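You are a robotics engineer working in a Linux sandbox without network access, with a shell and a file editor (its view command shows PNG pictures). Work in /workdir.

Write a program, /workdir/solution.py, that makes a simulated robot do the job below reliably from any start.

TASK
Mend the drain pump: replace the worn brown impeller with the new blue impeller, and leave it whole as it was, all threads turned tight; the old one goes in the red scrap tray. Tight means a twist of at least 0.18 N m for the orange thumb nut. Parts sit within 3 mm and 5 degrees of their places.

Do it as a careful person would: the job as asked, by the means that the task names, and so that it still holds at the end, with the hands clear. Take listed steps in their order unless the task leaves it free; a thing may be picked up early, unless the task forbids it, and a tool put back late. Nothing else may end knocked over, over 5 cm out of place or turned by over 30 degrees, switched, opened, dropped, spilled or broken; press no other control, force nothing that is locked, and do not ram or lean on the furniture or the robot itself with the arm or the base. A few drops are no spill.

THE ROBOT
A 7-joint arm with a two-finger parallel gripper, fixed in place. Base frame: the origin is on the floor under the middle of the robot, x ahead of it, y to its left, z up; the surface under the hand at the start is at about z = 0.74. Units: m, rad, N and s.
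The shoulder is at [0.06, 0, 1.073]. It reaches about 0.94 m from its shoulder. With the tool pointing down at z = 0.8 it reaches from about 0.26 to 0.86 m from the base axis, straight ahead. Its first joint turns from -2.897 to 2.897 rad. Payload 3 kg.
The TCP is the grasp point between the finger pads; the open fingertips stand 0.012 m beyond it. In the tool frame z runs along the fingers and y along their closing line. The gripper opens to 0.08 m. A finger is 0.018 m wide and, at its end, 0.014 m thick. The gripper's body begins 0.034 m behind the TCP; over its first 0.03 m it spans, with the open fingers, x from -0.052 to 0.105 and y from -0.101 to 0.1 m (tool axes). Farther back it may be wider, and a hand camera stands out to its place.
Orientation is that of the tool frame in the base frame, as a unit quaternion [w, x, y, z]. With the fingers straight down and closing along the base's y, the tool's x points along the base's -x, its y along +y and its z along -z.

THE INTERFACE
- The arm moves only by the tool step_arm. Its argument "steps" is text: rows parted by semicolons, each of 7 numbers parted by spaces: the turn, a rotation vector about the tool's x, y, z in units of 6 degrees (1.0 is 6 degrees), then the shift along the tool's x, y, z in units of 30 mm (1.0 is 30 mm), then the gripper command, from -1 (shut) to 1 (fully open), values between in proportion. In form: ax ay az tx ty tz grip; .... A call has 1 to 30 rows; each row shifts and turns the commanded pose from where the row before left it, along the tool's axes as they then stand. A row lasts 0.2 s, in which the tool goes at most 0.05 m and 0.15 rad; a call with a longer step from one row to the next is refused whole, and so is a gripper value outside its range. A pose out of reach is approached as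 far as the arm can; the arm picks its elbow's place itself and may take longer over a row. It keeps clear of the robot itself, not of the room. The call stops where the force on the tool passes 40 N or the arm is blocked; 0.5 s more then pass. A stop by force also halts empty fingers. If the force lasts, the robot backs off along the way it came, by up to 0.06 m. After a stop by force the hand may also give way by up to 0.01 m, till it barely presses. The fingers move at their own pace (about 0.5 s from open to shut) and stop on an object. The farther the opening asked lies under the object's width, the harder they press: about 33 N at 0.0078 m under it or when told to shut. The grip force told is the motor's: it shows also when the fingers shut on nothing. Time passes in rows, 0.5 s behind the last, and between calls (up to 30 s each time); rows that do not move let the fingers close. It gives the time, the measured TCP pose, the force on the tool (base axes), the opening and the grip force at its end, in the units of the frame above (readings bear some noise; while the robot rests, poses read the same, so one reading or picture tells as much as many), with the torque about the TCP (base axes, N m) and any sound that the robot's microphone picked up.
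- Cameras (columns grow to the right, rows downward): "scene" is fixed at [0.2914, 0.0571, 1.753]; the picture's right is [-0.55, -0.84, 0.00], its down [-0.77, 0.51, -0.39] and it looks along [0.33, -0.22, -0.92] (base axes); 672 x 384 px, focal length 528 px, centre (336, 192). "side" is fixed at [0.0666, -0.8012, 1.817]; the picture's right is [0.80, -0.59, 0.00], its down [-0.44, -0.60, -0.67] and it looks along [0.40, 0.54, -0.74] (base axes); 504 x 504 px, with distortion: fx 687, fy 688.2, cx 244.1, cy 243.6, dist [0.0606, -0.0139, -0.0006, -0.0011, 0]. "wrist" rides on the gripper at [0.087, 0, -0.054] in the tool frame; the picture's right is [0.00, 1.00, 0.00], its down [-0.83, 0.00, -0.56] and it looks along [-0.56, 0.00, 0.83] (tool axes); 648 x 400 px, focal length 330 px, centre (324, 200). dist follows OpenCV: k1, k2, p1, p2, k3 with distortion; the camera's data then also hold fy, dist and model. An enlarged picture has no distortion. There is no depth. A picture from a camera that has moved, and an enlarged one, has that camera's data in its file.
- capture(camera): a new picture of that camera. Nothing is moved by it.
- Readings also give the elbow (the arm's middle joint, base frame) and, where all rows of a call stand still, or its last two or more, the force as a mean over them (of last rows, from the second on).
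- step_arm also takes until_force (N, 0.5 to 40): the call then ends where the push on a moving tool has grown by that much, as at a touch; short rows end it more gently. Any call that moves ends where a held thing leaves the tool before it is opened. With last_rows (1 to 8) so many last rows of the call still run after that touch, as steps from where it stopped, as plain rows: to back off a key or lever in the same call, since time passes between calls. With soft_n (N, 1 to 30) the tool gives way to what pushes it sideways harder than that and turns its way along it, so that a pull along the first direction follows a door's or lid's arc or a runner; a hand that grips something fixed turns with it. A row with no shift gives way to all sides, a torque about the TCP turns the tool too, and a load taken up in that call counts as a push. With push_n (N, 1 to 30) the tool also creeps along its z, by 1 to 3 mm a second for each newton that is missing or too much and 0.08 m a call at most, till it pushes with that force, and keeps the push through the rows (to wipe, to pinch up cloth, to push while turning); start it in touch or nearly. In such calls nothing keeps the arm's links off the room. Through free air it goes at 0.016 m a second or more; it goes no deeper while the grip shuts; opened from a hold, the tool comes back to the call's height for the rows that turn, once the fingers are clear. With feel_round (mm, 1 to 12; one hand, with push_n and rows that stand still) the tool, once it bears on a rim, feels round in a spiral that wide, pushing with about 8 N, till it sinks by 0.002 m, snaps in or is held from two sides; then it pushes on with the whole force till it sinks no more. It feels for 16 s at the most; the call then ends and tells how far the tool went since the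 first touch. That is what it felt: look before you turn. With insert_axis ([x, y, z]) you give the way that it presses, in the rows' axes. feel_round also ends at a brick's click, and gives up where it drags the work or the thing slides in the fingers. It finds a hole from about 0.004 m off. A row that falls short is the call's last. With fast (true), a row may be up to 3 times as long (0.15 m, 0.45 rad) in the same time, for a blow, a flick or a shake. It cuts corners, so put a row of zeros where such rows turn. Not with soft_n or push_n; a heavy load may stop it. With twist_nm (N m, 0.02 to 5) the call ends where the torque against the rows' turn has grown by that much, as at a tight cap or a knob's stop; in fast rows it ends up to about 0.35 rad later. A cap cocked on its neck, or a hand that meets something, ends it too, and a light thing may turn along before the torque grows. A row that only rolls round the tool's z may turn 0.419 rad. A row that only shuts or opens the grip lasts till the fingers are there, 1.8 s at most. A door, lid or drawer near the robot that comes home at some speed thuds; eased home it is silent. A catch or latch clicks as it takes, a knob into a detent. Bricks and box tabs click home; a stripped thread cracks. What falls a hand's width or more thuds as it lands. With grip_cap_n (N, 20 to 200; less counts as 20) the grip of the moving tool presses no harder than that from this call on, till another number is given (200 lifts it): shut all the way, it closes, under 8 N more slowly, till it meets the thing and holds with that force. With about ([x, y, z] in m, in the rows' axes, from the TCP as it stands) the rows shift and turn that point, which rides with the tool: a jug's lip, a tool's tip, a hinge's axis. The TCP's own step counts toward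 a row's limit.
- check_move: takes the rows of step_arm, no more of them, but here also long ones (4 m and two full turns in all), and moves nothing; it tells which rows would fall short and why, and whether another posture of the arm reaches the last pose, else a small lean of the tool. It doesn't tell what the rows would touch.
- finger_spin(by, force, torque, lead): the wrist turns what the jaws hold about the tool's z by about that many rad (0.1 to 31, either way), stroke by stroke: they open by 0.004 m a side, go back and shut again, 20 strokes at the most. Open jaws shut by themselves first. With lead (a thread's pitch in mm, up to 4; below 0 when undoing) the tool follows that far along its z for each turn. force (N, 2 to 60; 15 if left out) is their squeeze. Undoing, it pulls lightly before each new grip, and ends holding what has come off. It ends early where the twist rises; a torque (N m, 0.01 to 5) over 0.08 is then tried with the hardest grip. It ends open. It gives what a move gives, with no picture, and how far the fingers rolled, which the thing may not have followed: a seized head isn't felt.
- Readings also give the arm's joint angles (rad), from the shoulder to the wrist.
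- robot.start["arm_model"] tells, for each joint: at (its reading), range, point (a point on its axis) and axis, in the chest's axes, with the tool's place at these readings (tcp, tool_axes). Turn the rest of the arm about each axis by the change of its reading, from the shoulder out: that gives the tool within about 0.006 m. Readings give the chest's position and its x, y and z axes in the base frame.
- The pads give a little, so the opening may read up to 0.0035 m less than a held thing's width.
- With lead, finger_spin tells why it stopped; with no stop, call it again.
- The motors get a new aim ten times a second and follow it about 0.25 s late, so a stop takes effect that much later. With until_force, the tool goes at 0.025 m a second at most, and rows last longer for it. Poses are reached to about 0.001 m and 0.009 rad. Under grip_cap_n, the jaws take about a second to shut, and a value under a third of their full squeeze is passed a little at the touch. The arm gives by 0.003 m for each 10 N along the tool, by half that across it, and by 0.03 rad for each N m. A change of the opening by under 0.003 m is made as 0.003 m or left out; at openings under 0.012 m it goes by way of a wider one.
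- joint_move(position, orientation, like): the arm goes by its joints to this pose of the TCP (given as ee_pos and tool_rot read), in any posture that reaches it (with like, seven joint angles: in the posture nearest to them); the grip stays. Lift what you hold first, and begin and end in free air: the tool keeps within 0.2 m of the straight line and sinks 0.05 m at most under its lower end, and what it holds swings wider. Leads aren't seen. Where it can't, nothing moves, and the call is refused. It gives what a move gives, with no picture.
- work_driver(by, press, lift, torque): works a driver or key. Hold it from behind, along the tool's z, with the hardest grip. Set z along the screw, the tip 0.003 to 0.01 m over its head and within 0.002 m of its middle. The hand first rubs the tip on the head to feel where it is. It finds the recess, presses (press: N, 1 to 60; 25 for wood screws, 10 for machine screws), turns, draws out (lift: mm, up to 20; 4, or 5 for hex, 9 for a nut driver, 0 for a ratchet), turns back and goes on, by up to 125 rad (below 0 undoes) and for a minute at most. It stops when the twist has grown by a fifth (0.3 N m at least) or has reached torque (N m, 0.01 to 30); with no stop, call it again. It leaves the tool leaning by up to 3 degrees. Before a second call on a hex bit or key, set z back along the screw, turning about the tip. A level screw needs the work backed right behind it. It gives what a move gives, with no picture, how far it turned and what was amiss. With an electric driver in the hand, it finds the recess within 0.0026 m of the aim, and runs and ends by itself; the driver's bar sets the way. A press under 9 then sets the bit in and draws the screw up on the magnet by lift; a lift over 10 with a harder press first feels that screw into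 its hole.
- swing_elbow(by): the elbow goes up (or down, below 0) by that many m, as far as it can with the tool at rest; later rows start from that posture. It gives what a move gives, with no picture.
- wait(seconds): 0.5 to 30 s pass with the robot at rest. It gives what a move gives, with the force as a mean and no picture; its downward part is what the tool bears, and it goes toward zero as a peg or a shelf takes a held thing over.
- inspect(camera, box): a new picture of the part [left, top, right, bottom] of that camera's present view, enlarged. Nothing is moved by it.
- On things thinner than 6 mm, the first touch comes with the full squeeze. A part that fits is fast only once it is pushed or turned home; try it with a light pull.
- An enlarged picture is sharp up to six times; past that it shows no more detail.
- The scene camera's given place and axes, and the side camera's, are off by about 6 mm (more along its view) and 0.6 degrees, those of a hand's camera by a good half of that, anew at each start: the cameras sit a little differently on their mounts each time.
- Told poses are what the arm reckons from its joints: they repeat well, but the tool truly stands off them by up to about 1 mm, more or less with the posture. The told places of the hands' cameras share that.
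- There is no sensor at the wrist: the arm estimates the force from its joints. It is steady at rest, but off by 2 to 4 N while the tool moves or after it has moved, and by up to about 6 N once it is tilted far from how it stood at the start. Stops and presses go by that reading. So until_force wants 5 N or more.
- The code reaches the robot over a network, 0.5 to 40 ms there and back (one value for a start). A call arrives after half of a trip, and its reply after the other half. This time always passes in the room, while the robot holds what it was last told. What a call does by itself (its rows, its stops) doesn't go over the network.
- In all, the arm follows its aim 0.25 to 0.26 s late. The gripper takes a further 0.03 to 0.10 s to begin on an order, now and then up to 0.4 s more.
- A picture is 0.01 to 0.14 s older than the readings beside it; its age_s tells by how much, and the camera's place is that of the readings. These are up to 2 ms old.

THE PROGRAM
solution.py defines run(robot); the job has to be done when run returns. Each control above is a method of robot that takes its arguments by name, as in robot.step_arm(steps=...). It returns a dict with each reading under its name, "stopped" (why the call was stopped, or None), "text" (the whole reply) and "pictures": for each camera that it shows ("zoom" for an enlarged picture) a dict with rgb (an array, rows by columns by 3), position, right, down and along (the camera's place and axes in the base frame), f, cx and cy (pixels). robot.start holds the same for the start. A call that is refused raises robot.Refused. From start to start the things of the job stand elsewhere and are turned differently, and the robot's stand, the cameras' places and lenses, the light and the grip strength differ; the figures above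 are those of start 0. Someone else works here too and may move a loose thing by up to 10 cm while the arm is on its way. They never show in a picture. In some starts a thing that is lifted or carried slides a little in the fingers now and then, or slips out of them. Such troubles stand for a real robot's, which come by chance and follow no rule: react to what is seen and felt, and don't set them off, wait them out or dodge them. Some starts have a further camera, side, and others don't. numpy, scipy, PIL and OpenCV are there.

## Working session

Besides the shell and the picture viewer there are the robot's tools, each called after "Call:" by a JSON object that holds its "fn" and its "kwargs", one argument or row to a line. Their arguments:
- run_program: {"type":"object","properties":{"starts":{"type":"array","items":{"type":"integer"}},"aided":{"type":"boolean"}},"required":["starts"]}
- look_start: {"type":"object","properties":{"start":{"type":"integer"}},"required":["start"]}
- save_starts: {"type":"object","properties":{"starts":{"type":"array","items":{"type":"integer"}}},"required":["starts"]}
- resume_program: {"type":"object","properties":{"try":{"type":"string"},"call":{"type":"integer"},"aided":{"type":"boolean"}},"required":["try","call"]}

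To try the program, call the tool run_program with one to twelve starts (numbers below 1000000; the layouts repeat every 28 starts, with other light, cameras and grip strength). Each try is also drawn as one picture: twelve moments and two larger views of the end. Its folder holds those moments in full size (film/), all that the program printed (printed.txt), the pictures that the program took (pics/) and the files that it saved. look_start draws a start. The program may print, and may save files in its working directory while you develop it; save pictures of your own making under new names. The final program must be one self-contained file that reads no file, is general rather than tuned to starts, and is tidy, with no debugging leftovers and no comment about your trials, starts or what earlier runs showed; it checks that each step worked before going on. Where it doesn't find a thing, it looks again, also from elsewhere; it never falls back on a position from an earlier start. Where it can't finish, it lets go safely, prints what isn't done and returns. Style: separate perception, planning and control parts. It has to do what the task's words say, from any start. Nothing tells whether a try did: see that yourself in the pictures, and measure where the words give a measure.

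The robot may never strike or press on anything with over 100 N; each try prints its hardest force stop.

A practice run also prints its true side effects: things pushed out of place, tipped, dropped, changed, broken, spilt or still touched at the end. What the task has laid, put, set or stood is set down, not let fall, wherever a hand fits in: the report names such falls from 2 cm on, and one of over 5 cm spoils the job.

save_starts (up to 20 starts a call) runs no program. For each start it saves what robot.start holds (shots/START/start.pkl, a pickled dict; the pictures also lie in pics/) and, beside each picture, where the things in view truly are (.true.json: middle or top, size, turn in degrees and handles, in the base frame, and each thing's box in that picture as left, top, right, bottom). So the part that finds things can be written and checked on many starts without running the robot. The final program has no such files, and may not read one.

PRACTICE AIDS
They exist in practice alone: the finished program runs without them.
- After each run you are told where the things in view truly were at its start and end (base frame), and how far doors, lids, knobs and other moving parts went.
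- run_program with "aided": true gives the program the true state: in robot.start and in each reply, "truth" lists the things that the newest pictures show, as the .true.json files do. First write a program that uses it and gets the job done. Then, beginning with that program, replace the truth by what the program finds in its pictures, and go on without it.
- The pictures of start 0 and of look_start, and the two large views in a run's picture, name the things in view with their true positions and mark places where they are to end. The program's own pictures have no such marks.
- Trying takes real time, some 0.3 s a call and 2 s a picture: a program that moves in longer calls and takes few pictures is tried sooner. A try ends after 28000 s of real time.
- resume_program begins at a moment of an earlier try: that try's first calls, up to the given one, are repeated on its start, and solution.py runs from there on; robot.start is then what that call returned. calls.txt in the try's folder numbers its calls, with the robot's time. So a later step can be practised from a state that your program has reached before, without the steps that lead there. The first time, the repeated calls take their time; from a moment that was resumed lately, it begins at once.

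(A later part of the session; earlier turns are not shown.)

```bash
cd /workdir && wc -l src/*.py && cat src/a_geometry.py src/b_models.py
```

```text
  251 src/a_geometry.py
  177 src/b_models.py
  511 src/c_perception.py
  233 src/d_planning.py
  224 src/e_control.py
  467 src/f_job.py
 1863 total
"""Replace the impeller of a drain pump.

The pump is taken apart (three thumb nuts, cover, seal ring, worn impeller) and
put together again round the new impeller. Every part is found by fitting a
model of its edges to pictures of the hand camera, both where it lies and in the
fingers, and every step is checked before the next one begins.

Sections: geometry, models, perception, planning, control, the job.
Units are m, rad, N and s; poses are 4 x 4 matrices in the base frame.
"""
import copy
from dataclasses import dataclass
from functools import cached_property
from typing import NamedTuple

import cv2
import numpy as np
from scipy import ndimage
from scipy.spatial.transform import Rotation

MM = 0.001
X, Y, UP = np.eye(3)
TABLE = 0.74


# =============================================================================
# Geometry
# =============================================================================

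def turn(rotvec):
    return Rotation.from_rotvec(rotvec).as_matrix()


def rotvec_of(matrix):
    return Rotation.from_matrix(matrix).as_rotvec()


def pose(position=(0, 0, 0), rotation=None):
    result = np.eye(4)
    result[:3, 3] = position
    if rotation is not None:
        result[:3, :3] = rotation
    return result


def spin(yaw):
    return pose(rotation=turn(yaw * UP))


def inverse(frame):
    return np.linalg.inv(frame)


def apply(frame, points):
    return np.asarray(points) @ frame[:3, :3].T + frame[:3, 3]


def origin(frame):
    return frame[:3, 3].copy()


def shifted(frame, shift):
    return pose(shift) @ frame


def turned(frame, rotvec, about):
    return pose(about, turn(rotvec)) @ pose(-about) @ frame


def at_height(point, height):
    return np.array([point[0], point[1], height])


def ray(angle):
    return np.array([np.cos(angle), np.sin(angle), 0.0])


def bearing(vector):
    return float(np.arctan2(vector[1], vector[0]))


def tilt_of(frame):
    return float(np.arccos(np.clip(frame[2, 2], -1, 1)))


def unit(vector):
    return vector / (np.linalg.norm(vector, axis=-1, keepdims=True) + 1e-12)


def wrap(angle, period=2 * np.pi):
    return (angle + period / 2) % period - period / 2


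def flat_distance(a, b):
    return float(np.hypot(a[0] - b[0], a[1] - b[1]))


def lattice(*axes):
    return np.stack(np.meshgrid(*axes, indexing="ij"), -1).reshape(-1, len(axes))


def spread(low, high, step):
    return np.linspace(low, high, int(np.ceil((high - low) / step - 1e-6)) + 1)


def hand_pose(position, yaw, lean=(0, 0, 0)):
    """Fingers down with the camera looking towards yaw, then leant by a level rotation vector."""
    return pose(position, turn(lean) @ turn(yaw * UP) @ np.diag([-1.0, 1.0, -1.0]))


def lean_of(hand):
    axis = np.cross(-UP, hand[:3, 2])
    return unit(axis) * np.arctan2(np.linalg.norm(axis), -hand[2, 2])


def lean_angle(hand):
    return float(np.linalg.norm(lean_of(hand)))


def yaw_of(hand):
    return bearing(turn(-lean_of(hand)) @ -hand[:3, 0])


def gap_between(a, b):
    """How far two poses are apart, as the distance of points 4 cm from their origins."""
    step = inverse(a) @ b
    return np.linalg.norm(np.r_[origin(step), 0.04 * rotvec_of(step[:3, :3])])


def _slab(start, step, low, high):
    step = np.where(np.abs(step) < 1e-12, 1e-12, step)
    a, b = (low - start) / step, (high - start) / step
    return np.minimum(a, b), np.maximum(a, b)


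def _line(a, b, spacing):
    count = max(2, int(np.linalg.norm(b - a) / spacing))
    share = (np.arange(count)[:, None] + 0.5) / count
    return a + share * (b - a), np.tile(unit(b - a), (count, 1))


def _circle(radius, height, spacing):
    angle = np.linspace(0, 2 * np.pi, max(12, int(2 * np.pi * radius / spacing)), endpoint=False)
    cos, sin = np.cos(angle), np.sin(angle)
    return np.c_[radius * cos, radius * sin, height + 0 * cos], np.c_[-sin, cos, 0 * cos]


class Solid:
    """A piece of a model. 'show' names those of its edges that pictures can be matched to."""

    SKIN = 0.2 * MM     # solids are shrunk by this much so as not to hide their own edges

    def __init__(self, show, colour):
        self.place, self.show, self.colour = np.eye(4), show.split(), colour


class Tube(Solid):
    """An upright cylinder, with or without a bore. Sizes are given in mm."""

    def __init__(self, radius, low, high, bore=0.0, x=0.0, show="top bottom sides", colour=None):
        super().__init__(show, colour)
        self.radius, self.low, self.high, self.bore = np.array([radius, low, high, bore]) * MM
        self.place = pose(x * MM * X)

    def edges(self, eye, spacing):
        for name, radius, height in (("top", self.radius, self.high), ("bottom", self.radius, self.low),
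                                     ("mouth", self.bore, self.high), ("outlet", self.bore, self.low)):
            if name in self.show:
                yield _circle(radius, height, spacing)
        distance = np.hypot(*eye[:2])
        if "sides" in self.show and distance > 1.5 * self.radius:
            for sign in (-1, 1):
                foot = self.radius * ray(bearing(eye) + sign * np.arccos(self.radius / distance))
                yield _line(foot + self.low * UP, foot + self.high * UP, spacing)

    def surface(self, spacing):
        radii = spread(self.bore, self.radius, spacing)
        heights = spread(self.low - self.SKIN, self.high + self.SKIN, spacing)
        circles = [(radius, height) for radius in (radii[1:] + radii[:-1]) / 2 for height in heights[[0, -1]]]
        circles += [(self.radius, height) for height in (heights[1:] + heights[:-1]) / 2]
        return np.concatenate([_circle(radius, height, spacing)[0] for radius, height in circles])

    @staticmethod
    def _chord(points, step, radius):
        a = np.sum(step[:, :2] ** 2, 1) + 1e-15
        b = np.sum(points[:, :2] * step[:, :2], 1)
        root = np.sqrt(np.maximum(b * b - a * (np.sum(points[:, :2] ** 2, 1) - radius ** 2), 0))
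        return (-b - root) / a, (-b + root) / a

    def hides(self, points, eye):
        step = eye - points
        enter, leave = _slab(points[:, 2], step[:, 2], self.low - self.SKIN / 4, self.high + self.SKIN / 4)
        near, far = self._chord(points, step, self.radius - self.SKIN)
        enter, leave = np.maximum(np.maximum(enter, near), 0), np.minimum(np.minimum(leave, far), 1)
        blocked = leave > enter
        if self.bore:
            near, far = self._chord(points, step, self.bore + self.SKIN)
            blocked &= (near > enter) | (far < leave)
        return blocked


class Box(Solid):
    """A box between two corners, given in mm."""

    def __init__(self, low, high, show="", colour=None):
        super().__init__(show, colour)
        self.low, self.high = np.minimum(low, high) * MM, np.maximum(low, high) * MM

    def edges(self, eye, spacing):
        (x0, y0, z0), (x1, y1, z1) = self.low, self.high
        corners = [(x0, y0), (x1, y0), (x1, y1), (x0, y1)]
        for name, height in (("top", z1), ("bottom", z0)):
            if name in self.show:
                for a, b in zip(corners, corners[1:] + corners[:1]):
                    yield _line(at_height(a, height), at_height(b, height), 1.5 * spacing)

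    def surface(self, spacing):
        low, high = self.low - self.SKIN, self.high + self.SKIN
        points = lattice(*[spread(a, b, spacing) for a, b in zip(low, high)])
        return points[np.any(np.isclose(points, low) | np.isclose(points, high), 1)]

    def hides(self, points, eye):
        skin = self.SKIN * np.array([1, 1, -0.25])
        enter, leave = _slab(points, eye - points, self.low + skin, self.high - skin)
        return np.minimum(leave.min(1), 1) > np.maximum(enter.max(1), 0)


def moved(solids, frame):
    copies = [copy.copy(solid) for solid in solids]
    for solid in copies:
        solid.place = frame @ solid.place
    return copies


def around(solids, angles):
    return [solid for angle in angles for solid in moved(solids, spin(angle))]


def surface_of(solids, spacing):
    return np.concatenate([apply(solid.place, solid.surface(spacing)) for solid in solids])


def hidden_by(solids, points, eye):
    """Which of the points the solids hide from the eye. A seam between two solids counts as hidden."""
    hidden = np.zeros(len(points), bool)
    for solid in solids:
        back = inverse(solid.place)
        hidden |= solid.hides(apply(back, points), apply(back, eye))
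    return hidden


# =============================================================================
# Models
# =============================================================================

STUD_ANGLES = np.radians([90, 210, 330])
STUD_CIRCLE = 52 * MM
STUD_TIP = 101 * MM
PUMP_TOP = 125 * MM
TRAY_FLOOR, TRAY_HEIGHT = 4 * MM, 31 * MM
SUPPORTS = np.array([0, TRAY_FLOOR, 8 * MM])     # heights of the table, a tray's floor and the base plate
TRAY_INSIDE = np.array([128, 108]) * MM

PUMP_BODY = [
    Box((-80, -65, 0), (80, 65, 8), "top"),                         # base plate
    Box((-17.4, -55.4, 10), (17.4, -30, 39), "top"),                # coil
    Box((-14, -52, 38), (14, -36, 39), colour="red"),
    Box((-24, -29, 8), (24, 24, 38)),                               # motor
    Tube(34, 50, 56.6, show="bottom"),                              # flange
    Tube(30.9, 56.6, 78.4, 25.2, show="top mouth sides"),           # housing
    Box((25, -11, 54), (78, 11, 76)),                               # outlet
] + around([
    Tube(4.9, 8, 50, x=52, show="sides"),                           # leg
    Tube(7.5, 50, 87, x=52),                                        # post
    Tube(2.7, 87, 101, x=52, show="top sides"),                     # stud
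    Box((28, -2, 52), (46, 2, 72)),                                 # web
], STUD_ANGLES)

TRAY_WALLS = around([Box((64, -57, -4), (67, 57, 27)), Box((-67, 54, -4), (67, 57, 27))], [0, np.pi])


@dataclass(frozen=True, eq=False)
class Part:
    """A kind of loose part. Its frame is at the middle of its foot, with z along its axis."""
    name: str
    colour: str
    solids: list
    radius: float
    height: float
    symmetry: int       # it looks the same so many times in a turn; 0 if it is round
    seat: float         # height of its foot above the table when it is fitted
    entry: float        # height at which its foot meets the pump when it is lowered
    grip: float         # height of the TCP above its foot
    waist: float        # height of the middle of the cylinder by which it is gripped
    width: float        # of that cylinder
    opening: float      # of the jaws round it
    squeeze: float      # opening asked for to hold it
    give: float = 0.0   # how far it may squash in the jaws

    @property
    def middle(self):
        return 0.45 * self.height * UP

    @property
    def core(self):
        """The solids that are round about its axis."""
        return [solid for solid in self.solids if isinstance(solid, Tube) and not origin(solid.place).any()]


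def impeller(name, colour):
    solids = [Tube(22, 0, 2.5, show="top bottom", colour=colour),
              Tube(7, 2.5, 33.7, show="top sides", colour=colour)]
    solids += around([Box((6, -1.25, 2.5), (21.5, 1.25, 12.3), "top")], np.arange(4) * np.pi / 2)
    return Part(name, colour, solids, radius=0.022, height=0.034, symmetry=4, seat=0.0575, entry=0.079,
                grip=0.0355, waist=0.027, width=0.014, opening=0.026, squeeze=0.0)


WORN = impeller("worn impeller", "brown")
SPARE = impeller("new impeller", "blue")
RING = Part("seal ring", "black",
            [Tube(28.8, 6, 15, 14.9, show="top bottom sides mouth", colour="black"),
             Tube(24.3, 0, 6, 14.9, show="outlet")],
            radius=0.029, height=0.015, symmetry=0, seat=0.072, entry=0.079,
            grip=0.0205, waist=0.0105, width=0.0576, opening=0.070, squeeze=0.047, give=0.016)
COVER = Part("cover", "grey",
             [Tube(33, 0, 5, 10.25, show="top bottom", colour="grey"),
              Tube(14, 5, 38, 10.25, show="top sides mouth", colour="grey")]
             + around([Tube(10.5, 0, 5, 3.7, x=52, show="top bottom mouth outlet", colour="grey"),
                       Box((30, -8, 0), (46, 8, 5), "top")], STUD_ANGLES),
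             radius=0.063, height=0.038, symmetry=3, seat=0.087, entry=STUD_TIP,
             grip=0.026, waist=0.026, width=0.028, opening=0.045, squeeze=0.0)
NUT = Part("thumb nut", "orange",
           [Tube(12.63, 5.85, 14.9, 3.16, show="top bottom", colour="orange"),
            Tube(11.73, 14.9, 16, 3.16, show="top mouth", colour="orange"),
            Tube(6.9, 0, 5.85, 3.16, show="bottom")],
           radius=0.013, height=0.016, symmetry=0, seat=0.0924, entry=STUD_TIP,
           grip=0.018, waist=0.011, width=0.0253, opening=0.033, squeeze=0.0)

THREAD_PITCH = 1 * MM
THREAD_LENGTH = 6 * MM      # a nut that is off its thread stands so high on the stud's plain end


def finger_solids(gap):
    """The fingers in the tool frame."""
    inner = gap / 2 / MM
    return [solid for side in (-1, 1) for solid in (
        Box((-9.5, side * (inner + 0.5), -12), (9.5, side * (inner + 16), 12)),
        Box((-11, side * (inner + 3), -34), (11, side * (inner + 28), -6)))]


PALM = [Box((-52, -101, -64), (52, 101, -32)), Box((52, -32, -84), (109, 32, -32))]
NECK = [Tube(52, -250, -64)]


@dataclass(eq=False)
class Item:
    """One loose part and what is known of it."""
    part: Part
    seat: np.ndarray            # its place in the pump's frame
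    fitted: bool = True
    height: float = 0.0         # above its seat, while it is fitted
    frame: np.ndarray = None    # where it was last seen; None if it has to be sought
    near: np.ndarray = None     # where it went missing
    grip: np.ndarray = None     # its place in the tool frame when it was last held

    @property
    def name(self):
        return self.part.name

    @property
    def middle(self):
        return apply(self.frame, self.part.middle)

    def solids(self, frame=None):
        return moved(self.part.solids, self.frame if frame is None else frame)


class Work:
    """What is known of the things on the table."""

    def __init__(self):
        self.nuts = [Item(NUT, pose(STUD_CIRCLE * ray(angle) + NUT.seat * UP)) for angle in STUD_ANGLES]
        self.cover, self.ring, self.worn = (Item(part, pose(part.seat * UP)) for part in (COVER, RING, WORN))
        self.spare = Item(SPARE, pose(SPARE.seat * UP), fitted=False)
        self.items = self.nuts + [self.cover, self.ring, self.worn, self.spare]
        self.pump = self.tray = self.held = None

    def seat(self, item):
        return self.pump @ item.seat

    def fitted_solids(self, parts=(NUT, COVER, RING, WORN, SPARE), but=None):
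        """The fitted parts of these kinds, in the pump's frame."""
        return [solid for item in self.items if item.fitted and item.part in parts and item is not but
                for solid in item.solids(shifted(item.seat, item.height * UP))]

    def pump_model(self):
        return PUMP_BODY + self.fitted_solids((NUT, COVER, RING))

    def loose(self, but=None):
        return [item for item in self.items
                if not item.fitted and item.frame is not None and item not in (but, self.held)]

    def loose_solids(self, but=None):
        return [solid for item in self.loose(but) for solid in item.solids()]

    def load_solids(self, hand):
        return self.held.solids(hand @ self.held.grip) if self.held else []

    def surroundings(self, item):
        """All known solids but those of one item."""
        tray = [] if self.tray is None else moved(TRAY_WALLS, self.tray)
        return moved(PUMP_BODY + self.fitted_solids(but=item), self.pump) + self.loose_solids(but=item) + tray

    def twins(self, item):
        """Middles of the other items of the same kind."""
        return [apply(self.seat(other), other.part.middle) if other.fitted else other.middle for other in self.items
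                if other.part is item.part and other is not item and (other.fitted or other.frame is not None)]

    def lose(self, item, near):
        item.fitted, item.frame, item.near = False, None, near
        if self.held is item:
            self.held = None

    def in_tray(self, item):
        x, y, z = apply(inverse(self.tray), item.middle)
        return bool(np.all(np.abs([x, y]) < TRAY_INSIDE / 2 - 0.012) and z < 0.022)
```

```bash
cd /workdir && cat src/d_planning.py
```

```text
# =============================================================================
# Planning
# =============================================================================

SHOULDER = np.array([0.06, 0.0, 1.073])
CRUISE = TABLE + PUMP_TOP + 0.05    # at this height of the TCP, the hand and its load pass over the pump
LOOKOUT = TABLE + 0.34              # and at this height over all else on the table
MIDDLE_YAW = np.pi / 4              # hand's yaw against the arm's heading with the last joint at its middle
YAW_ROOM = 2.4
MOST_LEAN = 1.0                     # near the table the hand can lean this far back,
CAMERA_LEAN = 0.5                   # and this far towards its camera


def heading(point):
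    return bearing(point - SHOULDER)


def wrist_turn(hand):
    """How far the last joint is from its middle at this pose."""
    return wrap(yaw_of(hand) - heading(origin(hand)) - MIDDLE_YAW)


def wrist_of(hand):
    along, out = hand[:3, 2], ray(heading(origin(hand)))
    return origin(hand) - 0.207 * along - 0.088 * unit(out - (out @ along) * along)


def overreach(hand):
    """By how much the wrist would be farther from the shoulder than the arm is long."""
    return np.linalg.norm(wrist_of(hand) - SHOULDER) - 0.705


def within_reach(hand):
    for _ in range(3):
        hand = shifted(hand, -max(0, overreach(hand)) * ray(heading(origin(hand))))
    return hand


def raised_to(hand, height):
    return pose(at_height(origin(hand), height), hand[:3, :3])


def facing(point, turn_by=0.0, height=LOOKOUT):
    """A pose from which the hand camera has the point in the clear upper part of its picture."""
    yaw = heading(point) + turn_by
    back = 0.42 * (height + 0.054 - point[2]) - 0.087
    return within_reach(hand_pose(at_height(point - back * ray(yaw), height), yaw))


def views_round(point):
    """Poses from which the point is seen from four sides."""
    return [facing(point, turn_by) for turn_by in (-1.4, 0, 1.5, 3.0)]


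def lookouts(point):
    """Poses from which to search round a point: from several sides, then farther afield."""
    radius = np.clip(flat_distance(point, SHOULDER), 0.42, 0.7)
    for aside, turns in ((0, (0, -1.4, 1.5, 3.0)), (0.45, (0, 1.5)), (-0.45, (0, -1.4)), (-0.9, (0,)), (0.9, (0,))):
        middle = at_height(SHOULDER + radius * ray(heading(point) + aside), TABLE)
        for turn_by in turns:
            yield facing(middle, turn_by)


def calibration_poses(pump):
    """Views of the pump from all sides, heights and both halves of the picture."""
    middle = origin(pump)
    for turn_by, aside, rise in ((-1.3, 0, 0), (0, 0.07, 0.01), (0, -0.07, 0.01), (1.1, 0, 0.07), (2.5, 0, 0)):
        yaw = heading(middle) + turn_by
        yield within_reach(hand_pose(at_height(middle + aside * ray(yaw + np.pi / 2), CRUISE + rise), yaw))


def yaw_between_studs(pump):
    """The handiest yaw at which the camera looks, and the fingers go down, between two studs."""
    return min(bearing(pump[:3, 0]) + STUD_ANGLES, key=lambda yaw: abs(wrap(yaw - heading(origin(pump)) - 0.3)))


def yaw_facing_in(pump, stud):
    """The yaw at which the camera sees a stud with the pump behind it, or the nearest that the wrist allows."""
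    natural = heading(stud) + MIDDLE_YAW
    return natural + np.clip(wrap(bearing(origin(pump) - stud) - natural), -YAW_ROOM + 0.2, YAW_ROOM - 0.2)


def yaw_for_turning(pump, stud):
    """The yaw at the middle of a stroke on a nut, at which both fingers are farthest from the cover's pipe."""
    natural = heading(stud) + MIDDLE_YAW
    return natural + wrap(bearing(origin(pump) - stud) - natural, np.pi)


def sits_well(item):
    """Whether a held item is straight and deep enough in the fingers to be fitted."""
    point, axis = apply(item.grip, item.part.grip * UP), item.grip[:3, 2]
    return np.hypot(*axis[:2]) < 0.05 and abs(point[0]) < 0.003 and -0.003 < point[2] < 0.005


def hand_over_seat(seat, item, yaw, height):
    """The pose at which a held item is over its seat, with its foot at a height above the table.

    The cover is turned as it was, or by a third of a turn from that if the wrist does not allow it.
    """
    hand = hand_pose(origin(seat), yaw)
    if item.part is COVER:
        yaw += bearing(seat[:3, 0]) - bearing((hand @ item.grip)[:3, 0])
        hands = [hand_pose(origin(seat), yaw + third) for third in np.radians([0, 120, 240])]
        hand = next(hand for hand in hands if abs(wrist_turn(hand)) < YAW_ROOM)
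    return shifted(hand, at_height(origin(seat), TABLE + height) - origin(hand @ item.grip))


def pitched(angle):
    """A turn about the closing line of a hand that has no yaw."""
    return pose(rotation=turn(angle * Y))


def grips_of(item):
    """Ways to take a loose part across its axis, as (cost, pose).

    Along the axis is best, and next best a grip from which the part can be set down upright.
    """
    part, ways = item.part, []
    for yaw in np.radians(np.arange(0, 360, 10)):
        waist = item.frame @ pose(part.waist * UP) @ spin(yaw)
        for pitch in np.radians(np.arange(-180, 180, 6)):
            frame = waist @ pitched(pitch)
            if tilt_of(frame) > MOST_LEAN:
                continue
            askew = max(pitch - CAMERA_LEAN, -pitch - MOST_LEAN, 0)
            cost = 100 * (pitch != 0) + 100 * abs(pitch) + 500 * askew + 40 * tilt_of(frame)
            if part is COVER and item.grip is not None:
                cost += 30 * abs(wrap(yaw - yaw_of(inverse(item.grip))))
            ways += [(cost + 10 * shallow / MM, frame @ hand_pose((part.grip - part.waist + shallow) * UP, 0))
                     for shallow in (0, 3.5 * MM, 7 * MM)]
    return ways


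def settings_of(item, place):
    """Ways to put a held part on a level place, as (cost, pose).

    Upright is best. A part that is being turned over may be let go just above the place.
    """
    ways, shape = [], surface_of(item.part.solids, 3 * MM)
    for pitch in spread(-MOST_LEAN, MOST_LEAN, 0.05):
        hand = pitched(pitch) @ hand_pose((0, 0, 0), 0)
        frame = hand @ item.grip
        hand = shifted(hand, -at_height(apply(frame, item.part.middle), apply(frame, shape)[:, 2].min()))
        cost = 400 * max(tilt_of(frame) - 0.05, 0) + 20 * abs(pitch)
        ways += [(cost + 15 * gap / MM, pose(place + gap * UP) @ spin(yaw) @ hand)
                 for gap in (0, 4 * MM, 8 * MM) for yaw in np.radians(np.arange(0, 360, 10))]
    return ways


def places_in_tray(tray):
    """The tray's middle, and before it places nearer the robot if the tray is far off."""
    room = TRAY_INSIDE / 2 - 0.04
    places = apply(tray, lattice(spread(-room[0], room[0], 0.004), spread(-room[1], room[1], 0.004), [0.0]))
    beyond = np.maximum(np.linalg.norm((places - SHOULDER)[:, :2], axis=1) - 0.76, 0)
    nearest = places[np.argmin(3 * beyond + np.linalg.norm(places - origin(tray), axis=1))]
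    return list(np.linspace(nearest, origin(tray), 3))


class Bench:
    """A map of the table round the pump, for choosing places and keeping the hand clear."""

    CELL, HALF = 2.5 * MM, 0.7

    def __init__(self, middle):
        axis = np.arange(-self.HALF, self.HALF, self.CELL)
        self.shape = (len(axis), len(axis))
        self.points = lattice(middle[0] + axis, middle[1] + axis, [TABLE])
        self.bare = np.zeros(len(self.points), bool)
        self.chosen, self.shunned = [], []

    def add(self, view):
        pixels = view.project(self.points)
        self.bare |= view.inside(pixels) & view.sample(bare_table(view), pixels)

    def strike_out(self, place, radius):
        self.bare &= np.linalg.norm((self.points - place)[:, :2], axis=1) > radius

    def _cells(self, points):
        index = np.rint((points[:, :2] - self.points[0, :2]) / self.CELL).astype(int)
        return np.ravel_multi_index(index.T, self.shape, mode="clip")

    def _heights(self, solids, margin):
        heights = np.full(len(self.points), TABLE)
        if solids:
            points = surface_of(solids, 1.7 * MM)
            np.maximum.at(heights, self._cells(points), points[:, 2])
        return ndimage.maximum_filter(heights.reshape(self.shape), 2 * round(margin / self.CELL) + 1).ravel()

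    def clearest(self, ways, opening, obstacles, between=()):
        """The cheapest way that keeps the hand clear of things known and unknown; None if all would hit.

        The solids that go between the fingers need no margin.
        """
        close = np.maximum(self._heights(obstacles, 2.5 * MM), self._heights(between, 0))
        wide = self._heights(obstacles, 20 * MM)
        shape = np.r_[surface_of(PALM, 6 * MM), surface_of(finger_solids(opening), 4 * MM), surface_of(NECK, 0.012)]
        wrist = 0.07 * np.array([rotation @ UP for rotation in attitudes(0.25)])
        best, best_cost = None, np.inf
        for cost, hand in sorted(ways, key=lambda way: way[0]):
            if cost > best_cost:
                break
            if overreach(hand) > 0 or abs(wrist_turn(hand)) > YAW_ROOM:
                continue
            points = np.r_[apply(hand, shape), wrist_of(hand) + wrist]
            cells, height = self._cells(points), points[:, 2]
            if np.any(height < close[cells] + 2 * MM):
                continue
            far = np.linalg.norm((points - origin(hand))[:, :2], axis=1) > 0.08
            cost += 0.15 * np.sum(far & ~self.bare[cells] & (close[cells] == TABLE))
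            cost += min(0.5 * np.sum(height < wide[cells] + 2 * MM), 60) + 8 * abs(wrist_turn(hand) + 0.4)
            cost += 150 * sum(gap_between(hand, bad) < 0.012 for bad in self.shunned)
            if cost < best_cost:
                best, best_cost = hand, cost
        self.chosen = [] if best is None else [best]
        return best

    def shun_last_choice(self):
        self.shunned, self.chosen = self.shunned + self.chosen, []

    def parking(self, part, pump, others):
        """A bare place near the pump with room for the hand, or None."""
        def distance(point):
            return np.linalg.norm((self.points - point)[:, :2], axis=1)

        room = ndimage.distance_transform_edt(self.bare.reshape(self.shape)).ravel() * self.CELL - part.radius
        from_pump, from_arm = distance(origin(pump)), distance(SHOULDER)
        usable = (room > 0.03) & (from_pump > 0.18) & (from_arm > 0.3) & (from_arm < 0.72)
        for other in others:
            usable &= distance(origin(other.frame)) > part.radius + other.part.radius + 0.045
        cost = from_pump + 2 * np.maximum(0.07 - room, 0) + 0.3 * np.abs(from_arm - 0.48)
        return self.points[usable][np.argmin(cost[usable])] if usable.any() else None
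```

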